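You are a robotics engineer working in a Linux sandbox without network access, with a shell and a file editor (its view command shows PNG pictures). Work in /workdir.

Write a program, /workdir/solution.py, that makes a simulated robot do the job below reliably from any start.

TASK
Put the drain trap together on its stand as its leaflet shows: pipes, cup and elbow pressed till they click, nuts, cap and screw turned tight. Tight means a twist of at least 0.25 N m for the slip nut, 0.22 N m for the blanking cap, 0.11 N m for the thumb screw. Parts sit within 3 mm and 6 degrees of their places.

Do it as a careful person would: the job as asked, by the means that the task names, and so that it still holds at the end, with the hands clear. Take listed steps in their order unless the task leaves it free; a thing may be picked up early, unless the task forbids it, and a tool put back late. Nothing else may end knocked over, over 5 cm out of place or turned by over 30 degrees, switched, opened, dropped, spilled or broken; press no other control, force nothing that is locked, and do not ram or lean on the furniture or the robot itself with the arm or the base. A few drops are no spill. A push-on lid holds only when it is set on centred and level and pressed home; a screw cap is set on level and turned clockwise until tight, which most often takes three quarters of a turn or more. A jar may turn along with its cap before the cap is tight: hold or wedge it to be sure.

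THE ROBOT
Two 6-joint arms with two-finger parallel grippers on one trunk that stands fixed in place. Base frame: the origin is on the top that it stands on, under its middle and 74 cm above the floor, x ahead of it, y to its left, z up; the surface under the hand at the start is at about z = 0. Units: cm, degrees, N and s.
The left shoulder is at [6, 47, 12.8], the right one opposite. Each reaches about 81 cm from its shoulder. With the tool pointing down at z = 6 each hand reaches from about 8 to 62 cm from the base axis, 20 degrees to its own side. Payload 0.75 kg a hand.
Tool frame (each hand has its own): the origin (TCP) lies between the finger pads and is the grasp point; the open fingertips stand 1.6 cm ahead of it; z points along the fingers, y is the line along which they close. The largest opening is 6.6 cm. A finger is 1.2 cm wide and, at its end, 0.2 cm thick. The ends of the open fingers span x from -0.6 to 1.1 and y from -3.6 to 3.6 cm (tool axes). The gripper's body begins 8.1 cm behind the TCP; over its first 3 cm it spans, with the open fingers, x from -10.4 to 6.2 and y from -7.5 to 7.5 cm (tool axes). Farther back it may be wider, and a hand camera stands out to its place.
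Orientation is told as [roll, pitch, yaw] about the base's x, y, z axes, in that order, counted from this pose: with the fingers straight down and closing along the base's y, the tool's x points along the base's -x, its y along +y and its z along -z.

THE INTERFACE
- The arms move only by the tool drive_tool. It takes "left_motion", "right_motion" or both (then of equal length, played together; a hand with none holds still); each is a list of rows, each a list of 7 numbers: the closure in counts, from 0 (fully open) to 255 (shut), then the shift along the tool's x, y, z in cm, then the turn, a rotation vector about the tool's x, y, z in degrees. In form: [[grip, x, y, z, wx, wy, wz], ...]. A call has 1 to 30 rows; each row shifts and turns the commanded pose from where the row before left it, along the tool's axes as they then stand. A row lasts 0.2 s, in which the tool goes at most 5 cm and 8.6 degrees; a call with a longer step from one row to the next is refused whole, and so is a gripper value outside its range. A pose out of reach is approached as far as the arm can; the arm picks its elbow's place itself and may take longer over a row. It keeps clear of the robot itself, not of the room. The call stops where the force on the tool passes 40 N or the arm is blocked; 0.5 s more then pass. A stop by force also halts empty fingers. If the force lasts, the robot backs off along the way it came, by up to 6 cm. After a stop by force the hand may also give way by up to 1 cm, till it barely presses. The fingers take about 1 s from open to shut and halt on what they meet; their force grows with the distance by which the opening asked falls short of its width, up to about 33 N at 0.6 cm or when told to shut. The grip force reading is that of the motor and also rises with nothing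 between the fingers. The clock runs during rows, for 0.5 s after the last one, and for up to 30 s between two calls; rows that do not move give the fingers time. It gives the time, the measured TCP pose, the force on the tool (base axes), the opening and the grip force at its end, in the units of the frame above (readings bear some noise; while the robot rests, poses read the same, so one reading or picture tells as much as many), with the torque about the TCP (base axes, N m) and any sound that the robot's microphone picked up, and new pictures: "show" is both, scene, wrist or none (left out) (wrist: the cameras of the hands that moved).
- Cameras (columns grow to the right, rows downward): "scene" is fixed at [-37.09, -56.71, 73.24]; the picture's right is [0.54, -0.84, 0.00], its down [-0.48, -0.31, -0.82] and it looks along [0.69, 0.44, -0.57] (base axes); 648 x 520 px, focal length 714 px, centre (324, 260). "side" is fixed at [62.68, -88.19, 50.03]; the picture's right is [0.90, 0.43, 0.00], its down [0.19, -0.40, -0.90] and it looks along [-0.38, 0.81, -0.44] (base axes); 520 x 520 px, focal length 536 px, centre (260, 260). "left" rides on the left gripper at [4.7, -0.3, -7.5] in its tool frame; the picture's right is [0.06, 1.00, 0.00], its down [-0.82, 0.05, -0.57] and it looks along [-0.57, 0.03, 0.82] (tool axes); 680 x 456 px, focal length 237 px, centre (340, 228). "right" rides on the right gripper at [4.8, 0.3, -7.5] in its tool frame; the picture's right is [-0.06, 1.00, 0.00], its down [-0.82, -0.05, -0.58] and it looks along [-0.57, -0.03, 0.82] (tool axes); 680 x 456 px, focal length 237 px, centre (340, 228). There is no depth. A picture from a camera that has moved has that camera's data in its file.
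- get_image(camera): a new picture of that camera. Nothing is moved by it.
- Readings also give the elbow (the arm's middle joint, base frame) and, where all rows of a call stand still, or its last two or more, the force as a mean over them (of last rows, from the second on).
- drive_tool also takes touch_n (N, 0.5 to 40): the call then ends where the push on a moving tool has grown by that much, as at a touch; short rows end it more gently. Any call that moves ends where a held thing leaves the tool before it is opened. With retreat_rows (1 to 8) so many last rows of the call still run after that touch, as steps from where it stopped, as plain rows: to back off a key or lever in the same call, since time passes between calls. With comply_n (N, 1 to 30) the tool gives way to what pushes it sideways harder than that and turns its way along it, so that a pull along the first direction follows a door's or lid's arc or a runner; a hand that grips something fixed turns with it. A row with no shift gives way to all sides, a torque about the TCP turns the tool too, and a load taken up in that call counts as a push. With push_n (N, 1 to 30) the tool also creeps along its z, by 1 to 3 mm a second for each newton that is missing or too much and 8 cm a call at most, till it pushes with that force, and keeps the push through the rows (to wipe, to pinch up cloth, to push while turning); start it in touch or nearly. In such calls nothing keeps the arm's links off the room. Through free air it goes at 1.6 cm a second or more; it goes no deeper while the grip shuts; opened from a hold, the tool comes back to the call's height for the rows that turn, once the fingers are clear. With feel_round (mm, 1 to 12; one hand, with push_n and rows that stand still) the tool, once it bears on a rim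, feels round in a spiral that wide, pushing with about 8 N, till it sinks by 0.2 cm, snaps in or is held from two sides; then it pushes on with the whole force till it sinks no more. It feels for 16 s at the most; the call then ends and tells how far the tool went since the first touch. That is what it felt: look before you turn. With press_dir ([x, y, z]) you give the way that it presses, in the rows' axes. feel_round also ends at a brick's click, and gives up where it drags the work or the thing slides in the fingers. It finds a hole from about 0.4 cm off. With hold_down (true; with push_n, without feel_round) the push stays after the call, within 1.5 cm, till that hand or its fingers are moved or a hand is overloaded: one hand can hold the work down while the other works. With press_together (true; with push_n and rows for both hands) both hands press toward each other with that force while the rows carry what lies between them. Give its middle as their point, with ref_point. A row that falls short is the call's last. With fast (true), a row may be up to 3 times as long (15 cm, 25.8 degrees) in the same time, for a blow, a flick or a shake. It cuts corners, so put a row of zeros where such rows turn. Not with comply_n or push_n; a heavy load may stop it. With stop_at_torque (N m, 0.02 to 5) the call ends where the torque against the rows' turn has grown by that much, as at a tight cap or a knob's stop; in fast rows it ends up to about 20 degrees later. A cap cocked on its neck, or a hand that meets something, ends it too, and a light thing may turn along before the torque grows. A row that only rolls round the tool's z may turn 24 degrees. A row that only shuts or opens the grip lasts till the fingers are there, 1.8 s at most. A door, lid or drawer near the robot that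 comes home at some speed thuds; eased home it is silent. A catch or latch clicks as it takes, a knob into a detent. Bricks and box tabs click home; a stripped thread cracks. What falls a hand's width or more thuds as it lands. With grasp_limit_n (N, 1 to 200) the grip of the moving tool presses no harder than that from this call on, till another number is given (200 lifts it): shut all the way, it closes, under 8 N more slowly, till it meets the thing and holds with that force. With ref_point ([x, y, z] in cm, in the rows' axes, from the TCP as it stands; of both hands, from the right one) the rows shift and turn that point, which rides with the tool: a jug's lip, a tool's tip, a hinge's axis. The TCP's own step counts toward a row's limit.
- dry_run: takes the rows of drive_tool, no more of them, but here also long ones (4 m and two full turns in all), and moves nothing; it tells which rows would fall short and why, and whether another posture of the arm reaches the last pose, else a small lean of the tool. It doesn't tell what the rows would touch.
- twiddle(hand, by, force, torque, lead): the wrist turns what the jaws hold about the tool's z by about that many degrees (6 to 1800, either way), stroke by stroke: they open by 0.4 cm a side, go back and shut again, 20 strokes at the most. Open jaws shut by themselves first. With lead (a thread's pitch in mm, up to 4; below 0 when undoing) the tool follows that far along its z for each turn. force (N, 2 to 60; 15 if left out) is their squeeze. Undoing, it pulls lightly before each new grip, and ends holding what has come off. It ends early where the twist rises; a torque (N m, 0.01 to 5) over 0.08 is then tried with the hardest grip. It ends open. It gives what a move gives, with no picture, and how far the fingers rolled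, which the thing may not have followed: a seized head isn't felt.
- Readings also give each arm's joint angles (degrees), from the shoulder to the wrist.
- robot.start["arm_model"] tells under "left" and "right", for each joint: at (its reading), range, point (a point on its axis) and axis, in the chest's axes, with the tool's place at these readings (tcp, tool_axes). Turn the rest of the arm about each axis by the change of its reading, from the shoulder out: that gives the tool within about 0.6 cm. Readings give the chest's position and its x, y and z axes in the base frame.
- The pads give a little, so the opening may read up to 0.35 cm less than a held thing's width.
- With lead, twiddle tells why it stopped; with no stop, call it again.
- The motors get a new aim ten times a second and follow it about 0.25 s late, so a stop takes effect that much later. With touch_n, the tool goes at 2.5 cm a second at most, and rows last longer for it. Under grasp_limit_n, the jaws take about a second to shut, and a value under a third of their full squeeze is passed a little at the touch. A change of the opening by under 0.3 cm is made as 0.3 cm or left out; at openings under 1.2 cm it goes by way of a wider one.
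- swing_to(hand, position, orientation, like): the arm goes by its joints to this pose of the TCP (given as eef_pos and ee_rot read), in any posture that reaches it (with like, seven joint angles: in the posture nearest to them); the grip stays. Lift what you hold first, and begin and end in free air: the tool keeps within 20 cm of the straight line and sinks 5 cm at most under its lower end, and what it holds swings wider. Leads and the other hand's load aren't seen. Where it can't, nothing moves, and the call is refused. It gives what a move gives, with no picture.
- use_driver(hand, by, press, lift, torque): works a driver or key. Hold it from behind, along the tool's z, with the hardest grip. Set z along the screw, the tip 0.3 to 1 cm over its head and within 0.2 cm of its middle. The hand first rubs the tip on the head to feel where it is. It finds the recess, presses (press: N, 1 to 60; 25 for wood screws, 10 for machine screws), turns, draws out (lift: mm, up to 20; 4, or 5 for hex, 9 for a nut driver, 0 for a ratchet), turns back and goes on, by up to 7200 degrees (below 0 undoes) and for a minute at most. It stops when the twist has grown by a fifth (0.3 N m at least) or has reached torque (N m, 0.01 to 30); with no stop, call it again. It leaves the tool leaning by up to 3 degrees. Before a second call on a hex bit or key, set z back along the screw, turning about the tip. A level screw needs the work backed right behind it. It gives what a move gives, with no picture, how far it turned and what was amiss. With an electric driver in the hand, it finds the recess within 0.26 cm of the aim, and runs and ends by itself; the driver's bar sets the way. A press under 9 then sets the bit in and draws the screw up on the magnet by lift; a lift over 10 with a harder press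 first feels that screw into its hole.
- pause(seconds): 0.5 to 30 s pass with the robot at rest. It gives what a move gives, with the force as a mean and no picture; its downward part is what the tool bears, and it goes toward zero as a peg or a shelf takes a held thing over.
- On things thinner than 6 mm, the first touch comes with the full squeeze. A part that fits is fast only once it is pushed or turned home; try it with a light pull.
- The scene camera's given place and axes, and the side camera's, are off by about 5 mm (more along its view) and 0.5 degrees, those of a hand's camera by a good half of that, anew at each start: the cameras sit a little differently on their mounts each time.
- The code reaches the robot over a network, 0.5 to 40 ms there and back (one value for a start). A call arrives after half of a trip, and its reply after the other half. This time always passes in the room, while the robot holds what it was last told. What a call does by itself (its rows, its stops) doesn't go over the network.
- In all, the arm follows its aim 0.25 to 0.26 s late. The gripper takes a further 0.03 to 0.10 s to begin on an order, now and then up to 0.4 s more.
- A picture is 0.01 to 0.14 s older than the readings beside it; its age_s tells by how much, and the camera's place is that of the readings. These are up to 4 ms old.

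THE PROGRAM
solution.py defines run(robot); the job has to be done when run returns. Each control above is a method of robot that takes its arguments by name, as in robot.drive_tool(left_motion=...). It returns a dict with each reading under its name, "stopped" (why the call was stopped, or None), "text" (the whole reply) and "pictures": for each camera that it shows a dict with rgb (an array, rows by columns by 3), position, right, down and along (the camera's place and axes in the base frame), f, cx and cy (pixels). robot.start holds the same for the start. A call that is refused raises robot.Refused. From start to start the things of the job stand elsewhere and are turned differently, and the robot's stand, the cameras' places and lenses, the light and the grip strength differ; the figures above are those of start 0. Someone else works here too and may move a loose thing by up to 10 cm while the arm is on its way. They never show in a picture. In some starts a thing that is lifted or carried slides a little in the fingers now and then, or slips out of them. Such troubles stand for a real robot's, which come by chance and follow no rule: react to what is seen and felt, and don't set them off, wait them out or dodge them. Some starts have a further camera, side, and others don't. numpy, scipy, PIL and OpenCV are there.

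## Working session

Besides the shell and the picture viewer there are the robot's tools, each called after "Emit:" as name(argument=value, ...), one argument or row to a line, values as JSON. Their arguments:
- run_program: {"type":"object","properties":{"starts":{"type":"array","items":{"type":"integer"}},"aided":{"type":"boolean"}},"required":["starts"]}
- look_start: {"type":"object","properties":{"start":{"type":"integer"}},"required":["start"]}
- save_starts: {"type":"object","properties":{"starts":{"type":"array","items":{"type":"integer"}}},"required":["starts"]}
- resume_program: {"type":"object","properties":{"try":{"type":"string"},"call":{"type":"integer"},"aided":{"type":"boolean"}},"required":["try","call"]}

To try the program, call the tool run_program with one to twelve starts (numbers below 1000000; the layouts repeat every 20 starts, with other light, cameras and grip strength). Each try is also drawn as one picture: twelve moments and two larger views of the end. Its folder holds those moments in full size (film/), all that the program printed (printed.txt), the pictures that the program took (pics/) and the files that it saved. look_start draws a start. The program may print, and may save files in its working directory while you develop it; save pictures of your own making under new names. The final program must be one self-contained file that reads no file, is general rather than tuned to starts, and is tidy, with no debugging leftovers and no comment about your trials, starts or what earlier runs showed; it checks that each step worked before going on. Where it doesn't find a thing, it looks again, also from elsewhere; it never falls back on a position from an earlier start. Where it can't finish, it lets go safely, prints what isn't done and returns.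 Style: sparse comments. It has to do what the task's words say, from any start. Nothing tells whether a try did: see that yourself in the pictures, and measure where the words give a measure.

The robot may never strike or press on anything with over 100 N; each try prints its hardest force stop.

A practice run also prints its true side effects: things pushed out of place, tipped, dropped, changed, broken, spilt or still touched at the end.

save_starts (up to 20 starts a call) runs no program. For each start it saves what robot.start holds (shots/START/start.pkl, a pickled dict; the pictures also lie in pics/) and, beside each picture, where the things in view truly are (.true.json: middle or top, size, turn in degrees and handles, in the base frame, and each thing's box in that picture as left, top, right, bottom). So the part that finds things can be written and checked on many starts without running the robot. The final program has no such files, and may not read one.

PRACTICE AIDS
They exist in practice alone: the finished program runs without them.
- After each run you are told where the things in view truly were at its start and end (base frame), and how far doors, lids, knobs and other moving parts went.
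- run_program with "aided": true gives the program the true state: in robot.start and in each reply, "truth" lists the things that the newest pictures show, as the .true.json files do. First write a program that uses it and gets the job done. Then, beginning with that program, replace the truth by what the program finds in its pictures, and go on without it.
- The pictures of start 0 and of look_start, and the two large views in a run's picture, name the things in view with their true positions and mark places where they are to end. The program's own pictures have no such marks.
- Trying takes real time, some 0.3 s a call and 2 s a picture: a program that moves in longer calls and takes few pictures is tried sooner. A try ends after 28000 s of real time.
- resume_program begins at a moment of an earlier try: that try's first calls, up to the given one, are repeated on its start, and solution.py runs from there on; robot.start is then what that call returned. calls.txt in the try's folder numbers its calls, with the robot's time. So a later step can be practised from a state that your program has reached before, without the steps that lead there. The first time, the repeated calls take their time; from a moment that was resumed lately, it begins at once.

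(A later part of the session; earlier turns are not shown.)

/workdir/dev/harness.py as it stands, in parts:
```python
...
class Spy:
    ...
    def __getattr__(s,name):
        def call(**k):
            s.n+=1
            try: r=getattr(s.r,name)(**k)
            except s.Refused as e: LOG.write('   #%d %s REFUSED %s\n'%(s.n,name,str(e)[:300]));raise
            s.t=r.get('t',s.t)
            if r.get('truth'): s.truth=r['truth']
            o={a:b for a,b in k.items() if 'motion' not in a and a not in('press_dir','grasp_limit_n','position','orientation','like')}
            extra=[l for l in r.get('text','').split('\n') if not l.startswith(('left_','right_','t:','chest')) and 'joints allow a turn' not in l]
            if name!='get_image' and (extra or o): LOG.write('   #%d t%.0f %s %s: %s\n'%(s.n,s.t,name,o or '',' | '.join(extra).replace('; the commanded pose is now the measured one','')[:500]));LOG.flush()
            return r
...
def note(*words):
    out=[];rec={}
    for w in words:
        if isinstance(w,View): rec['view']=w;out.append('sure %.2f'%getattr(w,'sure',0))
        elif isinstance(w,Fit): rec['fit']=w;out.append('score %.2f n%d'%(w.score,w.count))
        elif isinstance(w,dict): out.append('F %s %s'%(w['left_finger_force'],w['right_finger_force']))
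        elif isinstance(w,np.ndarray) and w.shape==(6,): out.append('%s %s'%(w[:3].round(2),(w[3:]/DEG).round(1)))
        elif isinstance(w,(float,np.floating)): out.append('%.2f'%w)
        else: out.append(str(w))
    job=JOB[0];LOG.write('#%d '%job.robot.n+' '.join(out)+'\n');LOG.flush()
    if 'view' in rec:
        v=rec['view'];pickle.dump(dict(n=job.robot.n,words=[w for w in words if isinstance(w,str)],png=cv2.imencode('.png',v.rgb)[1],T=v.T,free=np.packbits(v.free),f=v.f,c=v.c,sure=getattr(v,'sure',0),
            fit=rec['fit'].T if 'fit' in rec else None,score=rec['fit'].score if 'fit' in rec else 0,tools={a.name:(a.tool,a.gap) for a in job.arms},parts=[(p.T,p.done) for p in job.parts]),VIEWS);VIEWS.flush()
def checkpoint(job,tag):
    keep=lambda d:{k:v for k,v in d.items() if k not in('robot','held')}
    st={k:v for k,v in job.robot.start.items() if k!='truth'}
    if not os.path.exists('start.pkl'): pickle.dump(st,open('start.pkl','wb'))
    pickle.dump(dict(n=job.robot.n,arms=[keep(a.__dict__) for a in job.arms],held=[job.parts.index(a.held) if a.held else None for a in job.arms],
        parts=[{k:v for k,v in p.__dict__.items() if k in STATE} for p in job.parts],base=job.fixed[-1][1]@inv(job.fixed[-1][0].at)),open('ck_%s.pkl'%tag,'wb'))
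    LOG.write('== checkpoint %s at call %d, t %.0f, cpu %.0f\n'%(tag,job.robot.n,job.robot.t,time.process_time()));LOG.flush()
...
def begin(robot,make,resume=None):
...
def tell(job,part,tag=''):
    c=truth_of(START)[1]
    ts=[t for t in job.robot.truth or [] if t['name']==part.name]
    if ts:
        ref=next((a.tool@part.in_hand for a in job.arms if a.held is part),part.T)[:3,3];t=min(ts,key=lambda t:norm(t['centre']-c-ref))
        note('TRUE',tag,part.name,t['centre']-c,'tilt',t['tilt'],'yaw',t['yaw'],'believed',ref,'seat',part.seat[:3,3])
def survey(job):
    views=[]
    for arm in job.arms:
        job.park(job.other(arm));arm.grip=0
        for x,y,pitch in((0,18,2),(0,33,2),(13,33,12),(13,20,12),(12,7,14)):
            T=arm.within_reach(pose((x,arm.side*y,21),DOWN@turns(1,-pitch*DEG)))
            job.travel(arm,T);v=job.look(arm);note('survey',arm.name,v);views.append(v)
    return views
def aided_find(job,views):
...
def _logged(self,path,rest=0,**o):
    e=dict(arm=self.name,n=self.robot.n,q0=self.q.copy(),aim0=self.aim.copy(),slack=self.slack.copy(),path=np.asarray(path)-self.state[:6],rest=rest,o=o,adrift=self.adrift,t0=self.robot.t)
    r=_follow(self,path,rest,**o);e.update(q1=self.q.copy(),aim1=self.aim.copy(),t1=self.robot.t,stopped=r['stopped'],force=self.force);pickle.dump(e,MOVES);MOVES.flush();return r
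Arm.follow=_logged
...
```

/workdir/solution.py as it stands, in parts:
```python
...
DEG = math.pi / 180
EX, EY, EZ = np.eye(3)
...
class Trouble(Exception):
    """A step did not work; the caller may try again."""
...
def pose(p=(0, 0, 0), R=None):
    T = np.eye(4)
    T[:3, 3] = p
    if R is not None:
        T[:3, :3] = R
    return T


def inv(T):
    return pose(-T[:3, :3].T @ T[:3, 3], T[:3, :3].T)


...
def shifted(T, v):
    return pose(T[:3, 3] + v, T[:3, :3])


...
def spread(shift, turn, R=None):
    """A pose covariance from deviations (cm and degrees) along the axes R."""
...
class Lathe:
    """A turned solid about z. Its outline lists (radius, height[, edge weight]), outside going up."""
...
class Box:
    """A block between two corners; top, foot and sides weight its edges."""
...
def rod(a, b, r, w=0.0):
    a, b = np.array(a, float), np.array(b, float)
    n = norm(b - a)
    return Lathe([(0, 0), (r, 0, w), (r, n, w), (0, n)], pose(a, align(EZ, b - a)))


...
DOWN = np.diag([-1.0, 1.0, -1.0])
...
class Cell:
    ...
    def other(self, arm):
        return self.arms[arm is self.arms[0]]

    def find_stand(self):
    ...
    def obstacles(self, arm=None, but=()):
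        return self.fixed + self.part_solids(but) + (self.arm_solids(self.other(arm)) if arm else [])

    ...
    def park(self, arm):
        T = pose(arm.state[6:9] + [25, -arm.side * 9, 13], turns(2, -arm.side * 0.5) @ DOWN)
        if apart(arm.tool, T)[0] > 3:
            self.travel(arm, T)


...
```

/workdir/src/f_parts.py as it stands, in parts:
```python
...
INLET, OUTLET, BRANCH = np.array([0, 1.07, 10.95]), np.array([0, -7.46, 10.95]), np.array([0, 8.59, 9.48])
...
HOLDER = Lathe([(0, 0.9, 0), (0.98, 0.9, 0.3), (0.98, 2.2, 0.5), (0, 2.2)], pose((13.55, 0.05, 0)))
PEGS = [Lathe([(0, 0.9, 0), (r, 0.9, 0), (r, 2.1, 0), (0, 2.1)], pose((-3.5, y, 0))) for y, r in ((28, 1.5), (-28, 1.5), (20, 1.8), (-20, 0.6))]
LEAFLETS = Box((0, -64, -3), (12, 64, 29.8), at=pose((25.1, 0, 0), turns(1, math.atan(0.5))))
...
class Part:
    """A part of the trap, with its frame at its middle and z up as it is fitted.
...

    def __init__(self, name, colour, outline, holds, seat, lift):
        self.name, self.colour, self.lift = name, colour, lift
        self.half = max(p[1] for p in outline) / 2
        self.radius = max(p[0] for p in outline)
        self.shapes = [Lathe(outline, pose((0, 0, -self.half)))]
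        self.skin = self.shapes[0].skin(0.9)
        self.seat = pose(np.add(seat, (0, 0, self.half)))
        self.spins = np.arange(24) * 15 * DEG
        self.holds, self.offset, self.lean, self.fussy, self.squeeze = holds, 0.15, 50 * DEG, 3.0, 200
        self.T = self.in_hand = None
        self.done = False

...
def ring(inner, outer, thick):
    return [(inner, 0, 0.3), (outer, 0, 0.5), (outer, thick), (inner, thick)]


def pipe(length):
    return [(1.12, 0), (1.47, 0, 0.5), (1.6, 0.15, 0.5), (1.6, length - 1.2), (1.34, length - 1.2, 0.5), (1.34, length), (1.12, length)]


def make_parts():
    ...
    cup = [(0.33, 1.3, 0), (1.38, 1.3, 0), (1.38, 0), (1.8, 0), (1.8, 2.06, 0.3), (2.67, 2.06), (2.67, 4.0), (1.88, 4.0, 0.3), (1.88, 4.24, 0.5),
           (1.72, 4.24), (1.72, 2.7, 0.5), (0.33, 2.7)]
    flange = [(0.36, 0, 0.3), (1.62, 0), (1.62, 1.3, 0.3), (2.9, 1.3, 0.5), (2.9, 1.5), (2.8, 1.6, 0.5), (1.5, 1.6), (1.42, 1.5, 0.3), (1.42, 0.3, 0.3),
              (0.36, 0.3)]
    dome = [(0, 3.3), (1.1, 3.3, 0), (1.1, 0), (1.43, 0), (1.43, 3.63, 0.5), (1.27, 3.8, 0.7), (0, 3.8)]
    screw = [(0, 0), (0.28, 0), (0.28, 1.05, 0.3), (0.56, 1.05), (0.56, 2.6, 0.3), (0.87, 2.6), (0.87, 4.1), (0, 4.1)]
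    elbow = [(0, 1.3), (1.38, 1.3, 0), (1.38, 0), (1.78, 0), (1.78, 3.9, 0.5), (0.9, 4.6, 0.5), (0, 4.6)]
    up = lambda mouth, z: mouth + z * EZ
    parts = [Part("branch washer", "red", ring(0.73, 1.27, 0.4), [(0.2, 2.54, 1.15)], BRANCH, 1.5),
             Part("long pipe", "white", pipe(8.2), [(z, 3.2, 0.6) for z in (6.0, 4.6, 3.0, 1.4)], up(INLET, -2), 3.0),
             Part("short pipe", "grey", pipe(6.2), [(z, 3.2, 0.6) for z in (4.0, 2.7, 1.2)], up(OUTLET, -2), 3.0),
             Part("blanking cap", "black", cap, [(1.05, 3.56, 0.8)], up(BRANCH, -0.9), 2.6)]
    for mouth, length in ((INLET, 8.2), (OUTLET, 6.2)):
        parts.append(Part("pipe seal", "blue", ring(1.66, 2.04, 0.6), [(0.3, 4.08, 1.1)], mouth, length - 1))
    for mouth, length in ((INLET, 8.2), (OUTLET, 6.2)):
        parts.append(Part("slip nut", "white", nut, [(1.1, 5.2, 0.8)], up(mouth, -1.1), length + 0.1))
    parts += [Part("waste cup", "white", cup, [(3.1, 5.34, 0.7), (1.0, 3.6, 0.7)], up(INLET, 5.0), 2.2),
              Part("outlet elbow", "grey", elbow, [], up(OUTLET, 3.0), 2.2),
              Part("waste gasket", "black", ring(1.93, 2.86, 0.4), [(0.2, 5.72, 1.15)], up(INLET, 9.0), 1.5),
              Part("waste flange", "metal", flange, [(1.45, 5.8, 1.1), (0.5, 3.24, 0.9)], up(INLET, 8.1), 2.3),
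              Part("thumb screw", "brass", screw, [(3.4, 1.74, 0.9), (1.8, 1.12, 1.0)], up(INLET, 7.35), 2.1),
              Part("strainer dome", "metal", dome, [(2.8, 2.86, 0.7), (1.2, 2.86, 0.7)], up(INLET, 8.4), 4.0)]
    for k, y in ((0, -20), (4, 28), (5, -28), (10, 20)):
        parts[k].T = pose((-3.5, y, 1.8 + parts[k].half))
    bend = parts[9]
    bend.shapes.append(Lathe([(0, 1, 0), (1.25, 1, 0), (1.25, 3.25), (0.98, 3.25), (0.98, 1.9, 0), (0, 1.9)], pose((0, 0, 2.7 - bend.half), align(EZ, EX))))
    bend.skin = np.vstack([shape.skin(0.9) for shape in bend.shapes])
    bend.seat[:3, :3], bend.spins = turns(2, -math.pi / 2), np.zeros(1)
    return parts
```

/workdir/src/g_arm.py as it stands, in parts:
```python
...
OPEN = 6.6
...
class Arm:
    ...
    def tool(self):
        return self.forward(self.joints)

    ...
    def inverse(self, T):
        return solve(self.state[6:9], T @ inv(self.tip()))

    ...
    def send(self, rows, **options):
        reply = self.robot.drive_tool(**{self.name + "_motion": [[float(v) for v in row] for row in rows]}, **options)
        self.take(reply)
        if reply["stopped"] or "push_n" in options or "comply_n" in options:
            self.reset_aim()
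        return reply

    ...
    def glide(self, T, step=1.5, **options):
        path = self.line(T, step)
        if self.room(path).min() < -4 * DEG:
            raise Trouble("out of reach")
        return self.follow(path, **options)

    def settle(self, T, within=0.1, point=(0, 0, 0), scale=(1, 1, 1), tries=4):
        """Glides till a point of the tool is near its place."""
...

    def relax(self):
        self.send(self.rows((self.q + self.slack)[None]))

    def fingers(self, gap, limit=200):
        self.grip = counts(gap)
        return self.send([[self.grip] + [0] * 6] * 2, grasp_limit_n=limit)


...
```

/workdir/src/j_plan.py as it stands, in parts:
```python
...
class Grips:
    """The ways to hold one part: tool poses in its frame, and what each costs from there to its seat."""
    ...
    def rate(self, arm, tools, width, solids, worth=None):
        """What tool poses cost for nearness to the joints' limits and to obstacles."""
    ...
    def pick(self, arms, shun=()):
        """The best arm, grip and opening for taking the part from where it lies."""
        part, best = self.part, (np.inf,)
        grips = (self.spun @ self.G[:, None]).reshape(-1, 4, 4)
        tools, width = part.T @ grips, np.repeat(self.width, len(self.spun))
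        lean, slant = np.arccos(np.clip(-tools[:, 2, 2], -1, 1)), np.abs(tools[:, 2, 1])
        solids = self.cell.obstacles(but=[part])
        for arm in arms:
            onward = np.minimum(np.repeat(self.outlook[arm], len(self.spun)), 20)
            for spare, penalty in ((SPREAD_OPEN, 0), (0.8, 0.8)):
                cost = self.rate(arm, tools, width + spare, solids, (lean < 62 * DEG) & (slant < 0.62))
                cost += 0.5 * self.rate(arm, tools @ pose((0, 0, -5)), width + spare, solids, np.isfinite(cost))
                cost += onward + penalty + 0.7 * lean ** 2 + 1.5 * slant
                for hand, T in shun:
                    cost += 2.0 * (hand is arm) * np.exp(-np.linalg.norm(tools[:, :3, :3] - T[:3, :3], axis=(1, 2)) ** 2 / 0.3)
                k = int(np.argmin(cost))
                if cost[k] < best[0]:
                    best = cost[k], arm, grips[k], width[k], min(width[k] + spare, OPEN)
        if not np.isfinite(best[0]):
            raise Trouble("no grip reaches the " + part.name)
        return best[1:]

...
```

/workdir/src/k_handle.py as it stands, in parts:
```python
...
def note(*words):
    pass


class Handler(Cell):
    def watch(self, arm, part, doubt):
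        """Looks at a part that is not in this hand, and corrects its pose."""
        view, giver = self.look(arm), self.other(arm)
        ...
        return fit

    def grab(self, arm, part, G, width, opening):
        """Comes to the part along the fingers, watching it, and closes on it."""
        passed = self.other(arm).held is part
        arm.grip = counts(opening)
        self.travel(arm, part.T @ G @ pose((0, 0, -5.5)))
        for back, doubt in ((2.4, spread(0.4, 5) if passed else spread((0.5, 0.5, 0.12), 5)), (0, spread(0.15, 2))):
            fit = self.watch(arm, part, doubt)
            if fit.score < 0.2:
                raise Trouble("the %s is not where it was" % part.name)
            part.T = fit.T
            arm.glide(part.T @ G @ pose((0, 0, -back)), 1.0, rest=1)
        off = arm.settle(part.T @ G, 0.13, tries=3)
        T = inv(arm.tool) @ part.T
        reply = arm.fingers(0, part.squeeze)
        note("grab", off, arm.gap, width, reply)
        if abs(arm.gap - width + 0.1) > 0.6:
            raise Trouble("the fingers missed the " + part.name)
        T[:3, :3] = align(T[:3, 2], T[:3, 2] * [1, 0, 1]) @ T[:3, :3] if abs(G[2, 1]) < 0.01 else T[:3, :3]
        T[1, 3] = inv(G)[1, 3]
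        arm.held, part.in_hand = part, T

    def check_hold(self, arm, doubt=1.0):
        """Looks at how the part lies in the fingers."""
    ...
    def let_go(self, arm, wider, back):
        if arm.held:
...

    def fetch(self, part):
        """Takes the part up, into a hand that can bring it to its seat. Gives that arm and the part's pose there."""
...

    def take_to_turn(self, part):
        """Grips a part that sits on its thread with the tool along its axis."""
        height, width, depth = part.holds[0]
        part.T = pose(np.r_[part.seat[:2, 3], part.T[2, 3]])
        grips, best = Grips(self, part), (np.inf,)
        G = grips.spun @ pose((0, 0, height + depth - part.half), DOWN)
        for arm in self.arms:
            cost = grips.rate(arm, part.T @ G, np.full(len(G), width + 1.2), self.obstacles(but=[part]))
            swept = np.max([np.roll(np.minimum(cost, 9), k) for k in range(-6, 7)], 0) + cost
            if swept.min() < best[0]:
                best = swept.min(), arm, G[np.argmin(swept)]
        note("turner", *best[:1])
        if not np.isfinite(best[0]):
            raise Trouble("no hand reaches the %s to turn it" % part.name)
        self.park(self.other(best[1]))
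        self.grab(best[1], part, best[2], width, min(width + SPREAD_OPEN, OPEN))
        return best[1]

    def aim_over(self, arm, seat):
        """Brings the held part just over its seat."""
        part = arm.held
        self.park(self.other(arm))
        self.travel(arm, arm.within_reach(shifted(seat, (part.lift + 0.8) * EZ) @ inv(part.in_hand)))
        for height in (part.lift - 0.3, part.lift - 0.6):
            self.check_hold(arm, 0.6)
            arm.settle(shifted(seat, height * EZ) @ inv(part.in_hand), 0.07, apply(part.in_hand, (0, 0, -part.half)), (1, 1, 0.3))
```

View /workdir/v/s.png

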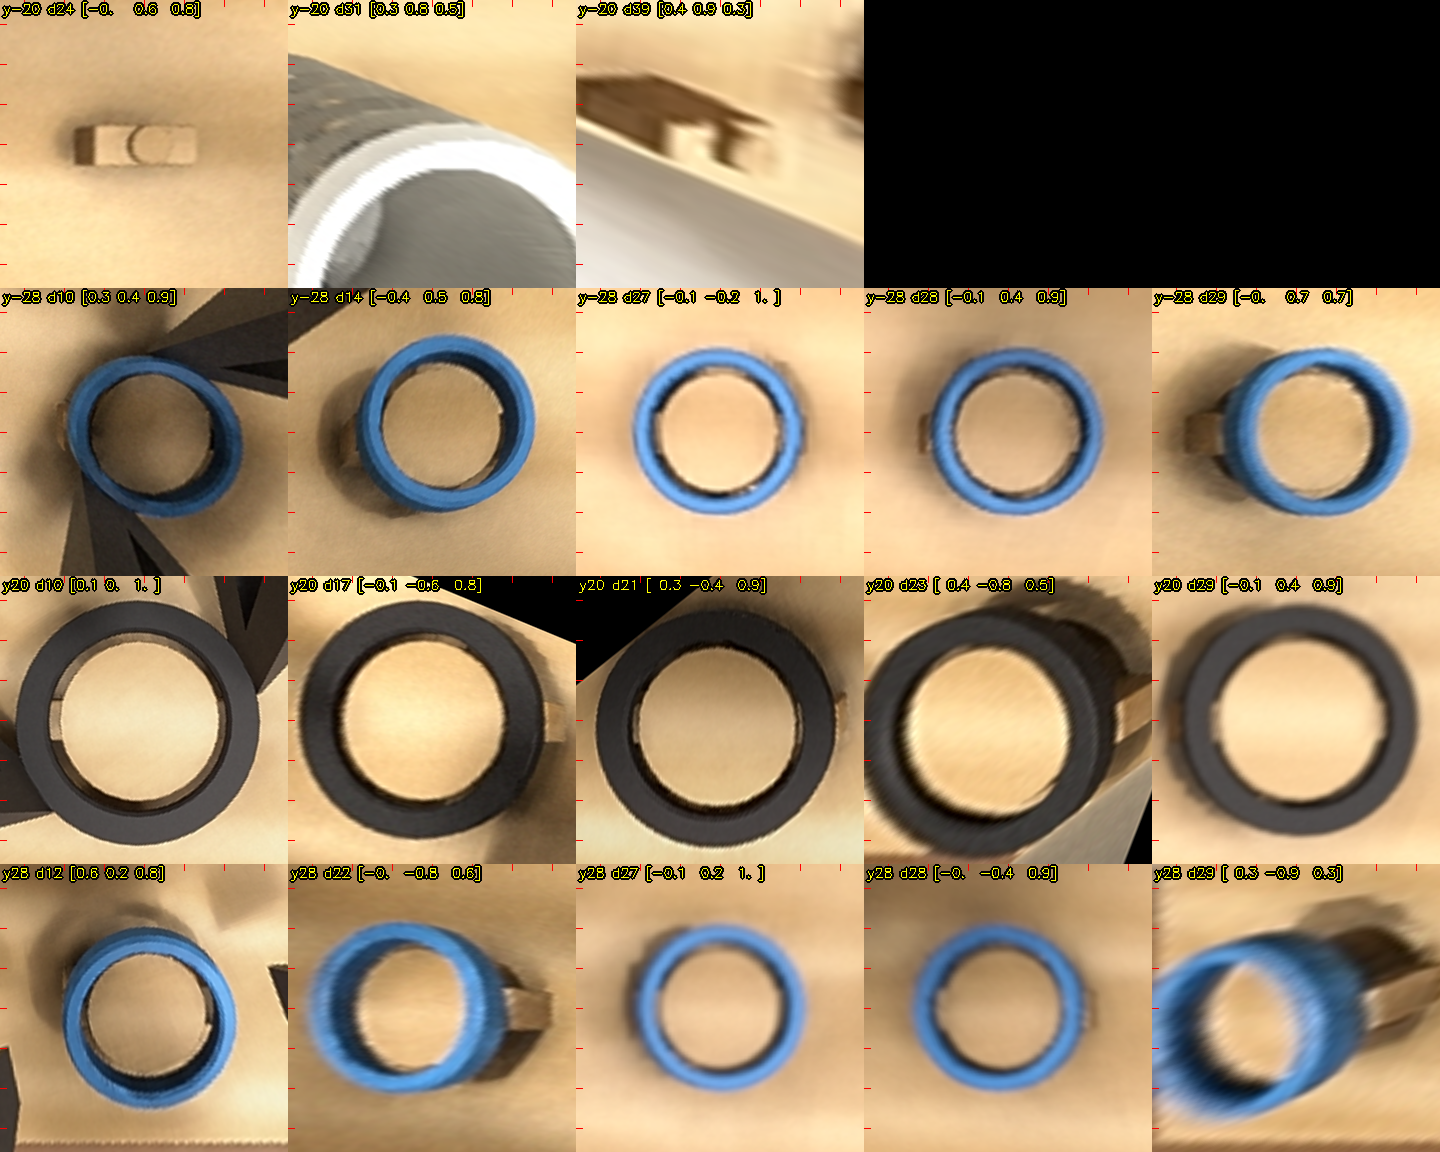

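```bash
cd /workdir; python3 - <<'E'
def sub(f,a,b):
    s=open(f).read();assert a in s,(f,a);open(f,'w').write(s.replace(a,b))
sub('src/f_parts.py',"""PEGS = [Lathe([(0, 0.9, 0), (r, 0.9, 0), (r, 2.1, 0), (0, 2.1)], pose((-3.5, y, 0))) for y, r in ((28, 1.5), (-28, 1.5), (20, 1.8), (-20, 0.6))]""",
"""PEGS = [shape for y, r, bar in ((28, 1.5, 2.1), (-28, 1.5, 2.1), (20, 1.85, 2.9), (-20, 0.6, 1.35))
        for shape in (rod((-3.5, y, 0.9), (-3.5, y, 2.15), r), Box((-4.1, y - bar, 0.9), (-2.9, y + bar, 1.8)))]""")
sub('src/f_parts.py',"def __init__(self, name, colour, outline, holds, seat, lift):\n        self.name, self.colour, self.lift = name, colour, lift",
"def __init__(self, name, colour, kind, outline, holds, seat, lift, start=0.0, torque=0.0):\n        self.name, self.colour, self.kind, self.lift, self.start, self.torque = name, colour, kind, lift, start, torque")
sub('src/f_parts.py',"self.holds, self.offset, self.lean, self.fussy, self.squeeze = holds, 0.15, 50 * DEG, 3.0, 200","self.holds, self.offset, self.lean, self.fussy = holds, 0.15, 50 * DEG, 3.0")
s=open('src/f_parts.py').read();a=s.index('    parts = [Part("branch washer"');b=s.index('    for k, y in ((0, -20)')
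s=s[:a]+'''    parts = [Part("branch washer", "red", "ring", ring(0.73, 1.27, 0.4), [(0.2, 2.54, 1.1)], BRANCH, 1.5),
             Part("long pipe", "white", "push", pipe(8.2), [(z, 3.2, 0.6) for z in (6.0, 4.6, 3.0, 1.4)], up(INLET, -2), 3.0),
             Part("short pipe", "grey", "push", pipe(6.2), [(z, 3.2, 0.6) for z in (4.0, 2.7, 1.2)], up(OUTLET, -2), 3.0),
             Part("blanking cap", "black", "thread", cap, [(1.05, 3.5, 0.8)], up(BRANCH, -1.0), 2.6, 0.95, 0.22)]
    for mouth, length in ((INLET, 8.2), (OUTLET, 6.2)):
        parts.append(Part("pipe seal", "blue", "ring", ring(1.66, 2.04, 0.6), [(0.3, 4.04, 1.0)], mouth, length - 1, length - 3.1))
    for mouth, length in ((INLET, 8.2), (OUTLET, 6.2)):
        parts.append(Part("slip nut", "white", "thread", nut, [(1.1, 5.1, 0.8)], up(mouth, -1.1), length + 0.1, length - 4.5, 0.25))
    parts += [Part("waste cup", "white", "push", cup, [(3.1, 5.34, 0.7), (1.0, 3.6, 0.7)], up(INLET, 5.0), 2.2),
              Part("outlet elbow", "grey", "push", elbow, [], up(OUTLET, 3.0), 2.2),
              Part("waste gasket", "black", "ring", ring(1.93, 2.86, 0.4), [(0.2, 5.66, 1.1)], up(INLET, 9.0), 1.5),
              Part("waste flange", "metal", "lay", flange, [(1.45, 5.7, 1.1), (0.5, 3.24, 0.9)], up(INLET, 8.1), 2.5),
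              Part("thumb screw", "brass", "thread", screw, [(3.4, 1.74, 0.9), (1.8, 1.12, 1.0)], up(INLET, 7.35), 2.1, 0.6, 0.11),
              Part("strainer dome", "metal", "lay", dome, [(2.8, 2.86, 0.7), (1.2, 2.86, 0.7)], up(INLET, 8.4), 4.0)]
'''+s[b:]
open('src/f_parts.py','w').write(s)
sub('src/j_plan.py',"""                cost += onward + penalty""","""                cost += 0.5 * self.rate(arm, tools, width - 0.3, solids, np.isfinite(cost))
                cost += onward + penalty""")
sub('src/k_handle.py',"reply = arm.fingers(0, part.squeeze)","reply = arm.fingers(width - 0.25, 6) if part.kind == \"ring\" else arm.fingers(0)")
s=open('src/k_handle.py').read();a=s.index('    def take_to_turn');b=s.index('    def aim_over')
open('src/k_handle.py','w').write(s[:a]+s[b:])
sub('dev/harness.py',"and 'joints allow a turn' not in l]","and 'joints allow a turn' not in l and not l.startswith('stops so far')]")
sub('dev/harness.py',"a not in('press_dir',","a not in('hand','seconds','stop_at_torque','press_dir',")
sub('dev/harness.py',"t0=self.robot.t)","t0=self.robot.t)")
sub('dev/harness.py',"force=self.force)","force=self.force,torque=r[self.name+'_torque'])")
E
cat > src/l_fit.py <<'E'


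# ---------------------------------------------------------------- fitting parts

class Fitter(Handler):
    def height(self, arm):
        part = arm.held
        return (arm.tool @ part.in_hand)[2, 3] - part.seat[2, 3]

    def lower(self, arm, seat, goal):
        """Takes the held part straight down to a height over its seat; gives how far it stays short."""
        part = arm.held
        for height in np.linspace(self.height(arm), goal, int((self.height(arm) - goal) / 0.7) + 2)[1:]:
            arm.glide(shifted(seat, height * EZ) @ inv(part.in_hand), 0.5, rest=2, touching=height < part.lift - 0.9)
            note("down", height, (arm.tool @ part.in_hand)[:3, 3] - seat[:3, 3], arm.force)
            if self.height(arm) > height + 0.55:
                break
        return self.height(arm) - goal

    def feel(self, arm, force):
        reply = arm.send([[arm.grip] + [0] * 6] * 10, push_n=force, feel_round=3, press_dir=(-arm.tool[2, :3]).tolist())
        note("felt", self.height(arm), arm.force)
        return reply

    def put(self, part):
        arm, seat = self.fetch(part)
        note("held", part)
        self.aim_over(arm, seat)
        note("over", part)
        short = self.lower(arm, seat, part.start - 0.1)
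        if part.kind == "push":
            self.feel(arm, 20)
        elif short > 0.5 and part.kind != "ring":
            self.feel(arm, 8)
        self.check_hold(arm)
        note("down", part)
        arm.relax()
        self.let_go(arm, 1.2, part.lift - part.start + 2)
        guess = part.T
        part.T = shifted(part.seat, max(min(part.start, 1), 0) * EZ)
        fit = self.watch(arm, part, spread((0.15, 0.15, 0.8), 3))
        part.T = fit.T
        note("put", part)

    def turning_grip(self, part):
        """The arm, the grip along the part's axis, and how far that grip can turn on from there."""
        height, width, depth = part.holds[0]
        grips, best = Grips(self, part), (np.inf,)
        G = grips.spun[::-1] @ pose((0, 0, height + depth - part.half), DOWN)
        solids = self.obstacles(but=[part])
        for arm in self.arms:
            cost = np.maximum(*[grips.rate(arm, T @ G, np.full(len(G), width + 1.3), solids) for T in (part.T, shifted(part.seat, -0.4 * EZ))])
            roll = arm.inverse(part.T @ G)[:, 5]
            for first in range(len(G)):
                for n in range(4, 18):
                    span = (first + np.arange(n + 1)) % len(G)
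                    value = cost[span].max() + 2.0 / n
                    if roll[span[-1]] > roll[first] and value < best[0]:
                        best = value, arm, G[first], n * 15
        note("turner", best[0], best[-1])
        if not np.isfinite(best[0]):
            raise Trouble("no hand reaches the %s to turn it" % part.name)
        return best[1:]

    def twist_felt(self, arm, reply):
        return float(-arm.tool[:3, 2] @ reply[arm.name + "_torque"])

    def tighten(self, part):
        width = part.holds[0][1]
        part.T = pose(part.T[:3, 3])
        arm, G, sweep = self.turning_grip(part)
        self.park(self.other(arm))
        self.grab(arm, part, G, width, min(width + 1.3, OPEN))
        turned = 0
        for _ in range(30):
            start, below = arm.q[5], self.height(arm)
            arm.glide(shifted(arm.tool, -0.15 * EZ), touching=True)
            reply = arm.roll(sweep, 12 if below > 0.45 else 6, stop_at_torque=0.07 + 0.3 * part.torque)
            turned += (arm.q[5] - start) / DEG
            note("stroke", turned, arm.tool[:3, 3], arm.force, self.twist_felt(arm, reply))
            tight = False
            if reply["stopped"]:
                for _ in range(12):
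                    reply = arm.roll(1.5, 1.5)
                    note("snug", self.twist_felt(arm, reply), (arm.aim - arm.q)[5] / DEG)
                    if self.twist_felt(arm, reply) > 1.3 * part.torque + 0.07:
                        tight = True
                        break
            arm.relax()
            part.T, arm.held = pose((arm.tool @ part.in_hand)[:3, 3]), None
            arm.fingers(min(arm.gap + 1.1, OPEN))
            if tight:
                break
            arm.roll((start - arm.aim[5]) / DEG, 20)
            part.T = pose(self.watch(arm, part, spread(0.15, 1.5)).T[:3, 3])
            note("turning", part)
            arm.settle(part.T @ G, 0.15, tries=3)
            arm.relax()
            arm.fingers(0)
            arm.held, part.in_hand = part, inv(arm.tool) @ part.T
        self.let_go(arm, 0, part.lift + 1)
        part.T = self.watch(arm, part, spread(0.2, 2)).T
        note("tight", part)
E
python3 - <<'E'
def sub(f,a,b):
    s=open(f).read();assert a in s,(f,a);open(f,'w').write(s.replace(a,b))
sub('/workdir/src/g_arm.py',"""    def relax(self):""","""    def roll(self, degrees, step, **options):
        count = math.ceil(abs(degrees) / step)
        for n in [25] * (count // 25) + [count % 25]:
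            self.aim = self.aim + [0, 0, 0, 0, 0, degrees * DEG * n / count]
            reply = self.send([[self.grip, 0, 0, 0, 0, 0, degrees / count]] * n + [[self.grip] + [0] * 6] * 2, **options)
            if reply["stopped"]:
                break
        return reply

    def relax(self):""")
sub('/workdir/dev/harness.py',"    out=[];rec={}\n","""    out=[];rec={}
    if isinstance(words[-1],Part):
        tell(JOB[0],words[-1],words[0])
        if words[0] in('held','over','put'): checkpoint(JOB[0],'%s%d'%(words[0],JOB[0].parts.index(words[-1])))
        return
""")
E
cat > dev/x3.py <<'E'

@guarded
def run(robot):
    job=begin(robot,Fitter,RESUME)
    if not RESUME: job.find_stand();aided_find(job,survey(job));checkpoint(job,'found')
    for k,part in enumerate(job.parts):
        if part.done: continue
        if not(RESUME and RESUME[1]=='put%d'%k): job.put(part)
        if part.kind=='thread': job.tighten(part)
        part.done=True;checkpoint(job,'done%d'%k)
E
cat > dev/mk.sh <<'E'
#!/bin/bash
# mk.sh NAME [run tag]
cd /workdir; { cat src/[a-y]_*.py dev/harness.py; if [ -n "$2" ]; then echo "RESUME=('$2','$3')"; else echo "RESUME=None"; fi; cat dev/$1.py; } > solution.py; python3 -c "compile(open('solution.py').read(),'s','exec')"
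if [ -n "$2" ]; then grep "checkpoint $3 " runs/$2/log.txt; fi
E
dev/mk.sh x3 012_start7 done2
```

```text
== checkpoint done2 at call 132, t 216, cpu 8
```

Emit:
resume_program(
  try="012_start7",
  call=132,
  aided=true,
)

```text
start 7: the program ran to its end; ended at 922 s after 477 calls; force stops 1, the hardest at 47 N; side effects: none; picture: runs/018_start7/film.png
truly, at the start (base frame, cm): pipe seal middle [28.8, 22.5, 2.1], turned -90.0 degrees; pipe seal middle [28.8, -33.5, 2.1], turned -90.0 degrees; branch washer middle [28.8, -25.5, 2.0], turned -90.0 degrees; waste gasket middle [28.8, 14.5, 2.0], turned -90.0 degrees; waste flange middle [43.3, -4.4, 1.7], turned -171.0 degrees; strainer dome middle [44.8, -18.3, 2.8], turned 19.0 degrees; long pipe middle [53.3, 6.4, 2.4], turned -180.0 degrees; short pipe middle [43.8, 4.1, 2.4], turned 128.0 degrees; slip nut middle [33.2, 31.7, 1.0], turned -68.0 degrees; slip nut middle [42.3, -34.3, 1.9], turned 93.0 degrees; outlet elbow middle [53.8, -34.3, 1.7], turned -81.0 degrees; blanking cap middle [53.2, -25.6, 1.0], turned -178.0 degrees; waste cup middle [48.1, 19.3, 3.0], turned -54.0 degrees; thumb screw middle [53.0, -10.6, 0.9], turned 35.0 degrees; trap stand middle [32.3, -5.5, 5.9], turned -90.0 degrees; trap parts board middle [37.3, -5.5, 1.1], turned -90.0 degrees
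truly, at the end (base frame, cm): pipe seal middle [28.9, 22.6, 2.1], turned -89.0 degrees; pipe seal middle [29.5, -33.0, 2.0], turned -92.0 degrees; branch washer middle [32.6, 3.2, 9.6], turned 15.0 degrees; waste gasket middle [28.8, 14.5, 2.0], turned -90.0 degrees; waste flange middle [43.3, -4.3, 1.7], turned -171.0 degrees; strainer dome middle [44.8, -18.3, 2.8], turned 19.0 degrees; long pipe middle [32.5, -4.3, 13.0], turned -74.0 degrees; short pipe middle [32.5, -12.8, 12.0], turned -105.0 degrees; slip nut middle [32.5, -4.3, 10.9], turned 81.0 degrees; slip nut middle [32.5, -12.8, 10.9], turned 12.0 degrees; outlet elbow middle [57.5, -33.4, 1.8], turned -79.0 degrees; blanking cap middle [32.5, 3.2, 9.4], turned -91.0 degrees; waste cup middle [32.5, -4.3, 18.2], turned -130.0 degrees; thumb screw middle [53.0, -10.6, 0.9], turned 35.0 degrees; tap leaflet middle [68.4, -50.4, 13.3], turned -94.0 degrees; filter leaflet middle [66.7, -7.0, 13.3], turned -90.0 degrees
<run_path>.Trouble: the fingers missed the outlet elbow
```

```bash
cd /workdir; cat runs/018_start7/log.txt | grep -v -E "^#[0-9]+ (watch|hold)|checkpoint (held|over)" | cut -c1-210
```

```text
#140 grab 0.09 3.35 3.50 F 0.0 32.9
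#142 TRUE held blanking cap [ 20.8 -20.1   4.8] tilt 1 yaw -178.00 believed [ 20.94 -20.02   4.93] seat [0.   8.59 9.42]
#154 TRUE over blanking cap [ 0.2  8.5 11.2] tilt 0 yaw -67.00 believed [ 0.04  8.61 11.19] seat [0.   8.59 9.42]
#155 down 1.31 [-0.01 -0.07  1.16] [ 9.58 16.68  2.18]
#156 down 0.85 [-0.09 -0.04  0.94] [ 8.7  15.81  3.17]
#157 TRUE down blanking cap [ 0.   8.5 10.3] tilt 0 yaw -66.00 believed [-0.03  8.67 10.35] seat [0.   8.59 9.42]
#161 TRUE put blanking cap [ 0.1  8.5 10.3] tilt 0 yaw -66.00 believed [ 0.09  8.59 10.35] seat [0.   8.59 9.42]
== checkpoint put3 at call 161, t 250, cpu 1
#161 turner 0.48 90
#171 grab 0.10 3.37 3.50 F 32.6 0.1
#173 stroke 89.55 [-0.11  8.53 11.15] [-0.28 -1.11 -0.85] 0.04
#177 TRUE turning blanking cap [ 0.   8.5 10.3] tilt 0 yaw -156.00 believed [ 0.02  8.61 10.32] seat [0.   8.59 9.42]
#181 stroke 179.14 [-0.1   8.58 11.15] [ 1.25 -2.49  0.77] 0.08
#185 TRUE turning blanking cap [ 0.   8.5 10.2] tilt 0 yaw 114.00 believed [ 0.03  8.6  10.26] seat [0.   8.59 9.42]
#192 stroke 268.94 [-0.17  8.5  11.32] [-0.59 -0.08  5.04] 0.06
#196 TRUE turning blanking cap [ 0.   8.5 10.1] tilt 0 yaw 24.00 believed [ 0.02  8.6  10.16] seat [0.   8.59 9.42]
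#202 stroke 358.59 [-0.07  8.56 11.  ] [ 0.85 -1.6   4.86] 0.07
#206 TRUE turning blanking cap [ 0.   8.5 10.1] tilt 0 yaw -66.00 believed [ 0.04  8.59 10.1 ] seat [0.   8.59 9.42]
#210 stroke 448.09 [-0.08  8.59 10.91] [ 3.63 -6.73  9.59] 0.09
#214 TRUE turning blanking cap [ 0.   8.5 10. ] tilt 0 yaw -157.00 believed [ 0.03  8.6  10.04] seat [0.   8.59 9.42]
#218 stroke 537.73 [-0.11  8.58 10.77] [ 4.57 -7.68 11.29] 0.09
#222 TRUE turning blanking cap [0.  8.5 9.9] tilt 0 yaw 112.00 believed [0.03 8.61 9.97] seat [0.   8.59 9.42]
#226 stroke 627.38 [-0.13  8.57 10.59] [ 2.17 -3.56  8.29] 0.06
#230 TRUE turning blanking cap [0.  8.5 9.8] tilt 0 yaw 21.00 believed [0.03 8.59 9.88] seat [0.   8.59 9.42]
#237 stroke 716.74 [-0.08  8.6  10.43] [-0.33  1.56  2.21] 0.05
#241 TRUE turning blanking cap [0.  8.5 9.8] tilt 0 yaw -69.00 believed [0.03 8.59 9.8 ] seat [0.   8.59 9.42]
#247 stroke 806.06 [-0.09  8.55 10.56] [ 2.72 -3.13  8.56] 0.11
#251 TRUE turning blanking cap [0.  8.5 9.7] tilt 0 yaw -159.00 believed [0.02 8.6  9.73] seat [0.   8.59 9.42]
#255 stroke 895.53 [-0.08  8.53 10.52] [ 0.33 -1.59  6.29] 0.08
#259 TRUE turning blanking cap [0.  8.5 9.6] tilt 0 yaw 111.00 believed [0.03 8.59 9.64] seat [0.   8.59 9.42]
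#263 stroke 984.69 [-0.1   8.53 10.49] [ 2.27 -4.34  9.73] 0.04
#267 TRUE turning blanking cap [0.  8.5 9.5] tilt 0 yaw 21.00 believed [0.03 8.59 9.57] seat [0.   8.59 9.42]
#271 stroke 1074.27 [-0.1   8.54 10.38] [ 0.34 -1.56  8.41] 0.11
#275 TRUE turning blanking cap [0.  8.5 9.5] tilt 0 yaw -69.00 believed [0.03 8.61 9.5 ] seat [0.   8.59 9.42]
   #279 t394 drive_tool : stopped in row 5 (left hand): the torque grew by the amount asked
#279 stroke 1094.50 [ 0.01  8.55 10.38] [-0.7  1.1 -0.7] -0.25
#280 snug 0.13 1.70
#281 snug 0.40 2.90
#286 TRUE tight blanking cap [0.  8.5 9.4] tilt 0 yaw -92.00 believed [-0.    8.62  9.46] seat [0.   8.59 9.42]
== checkpoint done3 at call 286, t 401, cpu 2
#296 grab 0.05 3.66 4.04 F 1.3 0.1
#307 grab 0.11 3.74 4.04 F 0.1 0.1
#321 grab 0.10 3.72 4.04 F 0.0 0.1
#325 TRUE held pipe seal [-3.4 28.1  2.1] tilt 0 yaw -89.00 believed [11.72  7.46  7.45] seat [ 0.    1.07 11.25]
#334 TRUE over pipe seal [-3.4 28.1  2.1] tilt 0 yaw -89.00 believed [-0.01  1.08 17.89] seat [ 0.    1.07 11.25]
#335 down 6.09 [-0.07 -0.1   5.93] [  9.31 -16.7    4.86]
#336 down 5.55 [ 0.02 -0.05  5.36] [  9.3  -16.51   4.45]
#337 down 5.00 [ 0.07 -0.03  4.73] [  8.81 -16.22   4.65]
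#338 TRUE down pipe seal [-3.4 28.1  2.1] tilt 0 yaw -89.00 believed [ 0.05  0.85 15.62] seat [ 0.    1.07 11.25]
#342 TRUE put pipe seal [-3.4 28.1  2.1] tilt 0 yaw -89.00 believed [-0.06  1.3  12.3 ] seat [ 0.    1.07 11.25]
== checkpoint put4 at call 342, t 497, cpu 4
== checkpoint done4 at call 342, t 497, cpu 4
#349 grab 0.07 3.76 4.04 F 0.1 1.0
#351 TRUE held pipe seal [ -3.5 -28.1   6.1] tilt 0 yaw -90.00 believed [ -3.44 -27.96   5.79] seat [ 0.   -7.46 11.25]
#361 TRUE over pipe seal [ -2.9 -27.6   2. ] tilt 26 yaw -92.00 believed [ 0.01 -7.46 15.85] seat [ 0.   -7.46 11.25]
#362 down 4.06 [ 0.04 -0.01  4.01] [0.82 0.78 3.14]
#363 down 3.53 [-0.07  0.05  3.48] [0.43 0.52 2.61]
#364 down 3.00 [-0.03  0.03  2.95] [0.61 1.19 3.41]
#365 TRUE down pipe seal [ -2.9 -27.6   2. ] tilt 26 yaw -92.00 believed [ 0.13 -7.48 13.69] seat [ 0.   -7.46 11.25]
#369 TRUE put pipe seal [ -2.9 -27.6   2. ] tilt 26 yaw -92.00 believed [-0.24 -7.38 11.63] seat [ 0.   -7.46 11.25]
== checkpoint put5 at call 369, t 533, cpu 5
== checkpoint done5 at call 369, t 533, cpu 5
#376 grab 0.09 5.05 5.10 F 32.5 0.0
#378 TRUE held slip nut [ 0.9 37.2  5.6] tilt 0 yaw -68.00 believed [ 0.9  37.28  5.57] seat [ 0.    1.07 10.83]
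#389 TRUE over slip nut [ 0.   1.  18.7] tilt 1 yaw 82.00 believed [-0.02  1.04 18.71] seat [ 0.    1.07 10.83]
#390 down 7.26 [ 0.04 -0.08  7.13] [  9.29 -16.56   5.42]
#391 down 6.65 [ 0.07 -0.04  6.52] [  6.18 -12.13   2.46]
#392 down 6.04 [ 0.07 -0.08  5.85] [  9.17 -16.79   4.72]
#393 down 5.43 [ 0.07 -0.08  5.22] [  9.61 -16.45   4.33]
#394 down 4.82 [-0.06 -0.06  4.69] [  8.42 -16.09   4.05]
#395 down 4.21 [ 0.04 -0.08  4.18] [  8.6  -15.97   3.36]
#396 down 3.60 [ 0.   -0.09  3.52] [  8.15 -15.6    3.48]
#397 TRUE down slip nut [ 0.   0.9 14.3] tilt 0 yaw 81.00 believed [ 0.06  0.89 14.3 ] seat [ 0.    1.07 10.83]
#401 TRUE put slip nut [ 0.   1.  11.8] tilt 0 yaw 80.00 believed [ 0.04  1.   11.84] seat [ 0.    1.07 10.83]
== checkpoint put6 at call 401, t 576, cpu 6
#401 turner 0.25 255
#412 grab 0.07 5.05 5.10 F 0.1 32.8
#414 stroke 254.47 [-0.1   1.13 12.38] [-0.87 -0.79  0.6 ] 0.08
#418 TRUE turning slip nut [ 0.   1.  11.6] tilt 0 yaw -169.00 believed [ 0.02  1.06 11.46] seat [ 0.    1.07 10.83]
#424 stroke 509.18 [-0.    1.04 12.11] [-0.34 -0.41  1.37] 0.07
#428 TRUE turning slip nut [ 0.   1.  11.4] tilt 0 yaw -65.00 believed [ 0.02  1.08 11.25] seat [ 0.    1.07 10.83]
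#433 stroke 764.05 [ 0.02  1.08 11.96] [-2.45 -4.33 -0.11] 0.05
#437 TRUE turning slip nut [ 0.   1.  11.2] tilt 0 yaw 41.00 believed [ 0.03  1.09 11.02] seat [ 0.    1.07 10.83]
#443 stroke 1018.33 [-0.11  1.21 12.  ] [-1.28  0.85  1.67] 0.03
#447 TRUE turning slip nut [ 0.1  1.  11. ] tilt 0 yaw 146.00 believed [ 0.09  1.09 10.82] seat [ 0.    1.07 10.83]
   #452 t682 drive_tool : stopped in row 10 (right hand): the torque grew by the amount asked
#452 stroke 1071.40 [-0.03  0.99 11.64] [-6.3 -8.4 -0.6] -0.22
#453 snug -0.02 1.50
#454 snug 0.31 2.52
#455 snug 0.29 2.61
#456 snug 0.30 2.39
#457 snug 0.31 2.68
#458 snug 0.35 2.57
#459 snug 0.36 2.85
#460 snug 0.37 2.89
#461 snug 0.36 2.78
#462 snug 0.37 2.76
#463 snug 0.41 2.56
#468 TRUE tight slip nut [ 0.1  1.1 10.9] tilt 0 yaw 81.00 believed [ 0.09  1.   10.86] seat [ 0.    1.07 10.83]
== checkpoint done6 at call 468, t 700, cpu 7
#478 grab 0.10 5.08 5.10 F 0.0 32.8
#480 TRUE held slip nut [  9.9 -28.8   6.3] tilt 0 yaw 93.00 believed [  9.89 -28.71   6.51] seat [ 0.   -7.46 10.83]
#485 TRUE over slip nut [ 0.1 -7.3 16.4] tilt 1 yaw 27.00 believed [ 0.06 -7.47 16.45] seat [ 0.   -7.46 10.83]
#486 down 4.95 [-0.01  0.07  4.99] [0.59 0.96 3.28]
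#487 down 4.28 [0.06 0.05 4.33] [3.17 4.37 2.32]
#488 down 3.61 [ 0.   -0.    3.65] [0.02 1.41 3.05]
#489 down 2.94 [ 0.01 -0.02  2.89] [1.06 1.04 3.21]
#490 down 2.27 [ 0.02 -0.06  2.35] [0.85 0.4  3.57]
#491 down 1.60 [ 0.02 -0.07  1.65] [ 1.2  -1.56  3.4 ]
#492 TRUE down slip nut [ 0.  -7.3 12.4] tilt 1 yaw 27.00 believed [ 0.04 -7.4  12.39] seat [ 0.   -7.46 10.83]
#496 TRUE put slip nut [ 0.1 -7.4 11.8] tilt 0 yaw 27.00 believed [ 0.02 -7.49 11.87] seat [ 0.   -7.46 10.83]
== checkpoint put7 at call 496, t 737, cpu 7
#496 turner 0.33 210
#506 grab 0.06 5.08 5.10 F 0.1 32.7
#508 stroke 209.40 [-0.18 -7.37 12.32] [-4.35 -3.52  0.58] 0.09
#512 TRUE turning slip nut [ 0.1 -7.4 11.6] tilt 0 yaw 177.00 believed [ 0.05 -7.5  11.5 ] seat [ 0.   -7.46 10.83]
#518 stroke 419.34 [-0.02 -7.39 12.29] [-3.77 -2.83  4.91] 0.00
#522 TRUE turning slip nut [ 0.1 -7.3 11.5] tilt 0 yaw -34.00 believed [ 0.06 -7.48 11.32] seat [ 0.   -7.46 10.83]
#526 stroke 629.37 [ 0.06 -7.34 12.13] [-1.13 -0.45  6.32] 0.03
#530 TRUE turning slip nut [ 0.1 -7.3 11.3] tilt 0 yaw 117.00 believed [ 0.13 -7.49 11.19] seat [ 0.   -7.46 10.83]
#535 stroke 839.36 [ 0.06 -7.31 11.94] [-1.54 -1.16  5.26] 0.02
#539 TRUE turning slip nut [ 0.2 -7.3 11.1] tilt 0 yaw -92.00 believed [ 0.14 -7.5  11.01] seat [ 0.   -7.46 10.83]
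#544 stroke 1049.06 [ 0.13 -7.29 11.75] [-0.26  0.49  4.86] 0.06
#548 TRUE turning slip nut [ 0.2 -7.3 10.9] tilt 0 yaw 60.00 believed [ 0.08 -7.49 10.8 ] seat [ 0.   -7.46 10.83]
   #552 t840 drive_tool : stopped in row 7 (right hand): the torque grew by the amount asked
#552 stroke 1084.16 [-0.04 -7.51 11.81] [-1.4  0.   0.6] -0.21
#553 snug 0.09 1.50
#554 snug 0.28 1.95
#555 snug 0.27 1.96
#556 snug 0.26 2.15
#557 snug 0.30 2.59
#558 snug 0.34 2.57
#559 snug 0.35 2.81
#560 snug 0.39 2.58
#561 snug 0.35 2.92
#562 snug 0.38 2.57
#563 snug 0.36 2.46
#564 snug 0.41 2.79
#569 TRUE tight slip nut [ 0.2 -7.3 10.9] tilt 0 yaw 12.00 believed [ 0.15 -7.55 10.89] seat [ 0.   -7.46 10.83]
== checkpoint done7 at call 569, t 858, cpu 8
#577 grab 0.11 5.24 5.34 F 32.2 0.1
#579 TRUE held waste cup [15.8 24.8  7.2] tilt 0 yaw -54.00 believed [15.64 24.92  7.23] seat [ 0.    1.07 18.07]
#589 TRUE over waste cup [ 0.1  1.3 19.7] tilt 2 yaw -128.00 believed [-0.    1.11 19.86] seat [ 0.    1.07 18.07]
#590 down 1.16 [0.05 0.03 1.25] [  6.95 -13.47   5.32]
#591 down 0.53 [-0.01 -0.07  0.27] [  8.34 -16.36   5.64]
#592 down -0.10 [-0.02 -0.05  0.26] [  7.5  -15.48   7.7 ]
   #593 t902 drive_tool {'push_n': 20, 'feel_round': 3}: the left tool went since the first touch: [0.09, -0.12, -0.08] | stopped in row 10 (left hand): it sank and bears again, or is held from two sides
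#593 felt 0.18 [-0.3  -3.13 11.54]
#594 TRUE down waste cup [ 0.2  1.1 18.2] tilt 4 yaw -129.00 believed [ 0.1   0.87 18.33] seat [ 0.    1.07 18.07]
#598 TRUE put waste cup [ 0.2  1.2 18.2] tilt 0 yaw -130.00 believed [ 0.06  1.07 18.29] seat [ 0.    1.07 18.07]
== checkpoint put8 at call 598, t 905, cpu 9
== checkpoint done8 at call 598, t 905, cpu 9
   #609 t922 drive_tool : stopped in row 1 (right hand): the force on the tool passed its limit at 47 N (the readings are from after the stop)
#609 grab 2.45 2.65 3.56 F 0.0 1.6
Traceback (most recent call last):
  File "solution.py", line 1486, in run
    try: f(robot)
         ~^^^^^^^
  File "solution.py", line 1497, in run
    if not(RESUME and RESUME[1]=='put%d'%k): job.put(part)
                                             ~~~~~~~^^^^^^
  File "solution.py", line 1307, in put
    arm, seat = self.fetch(part)
                ~~~~~~~~~~^^^^^^
  File "solution.py", line 1265, in fetch
    arm = next((arm for arm in self.arms if arm.held is part), None) or self.pick(grips)
                                                                        ~~~~~~~~~^^^^^^^
  File "solution.py", line 1238, in pick
    self.grab(arm, part, G, width, opening)
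    ~~~~~~~~~^^^^^^^^^^^^^^^^^^^^^^^^^^^^^^
  File "solution.py", line 1217, in grab
    raise Trouble("the fingers missed the " + part.name)
<run_path>.Trouble: the fingers missed the outlet elbow
```

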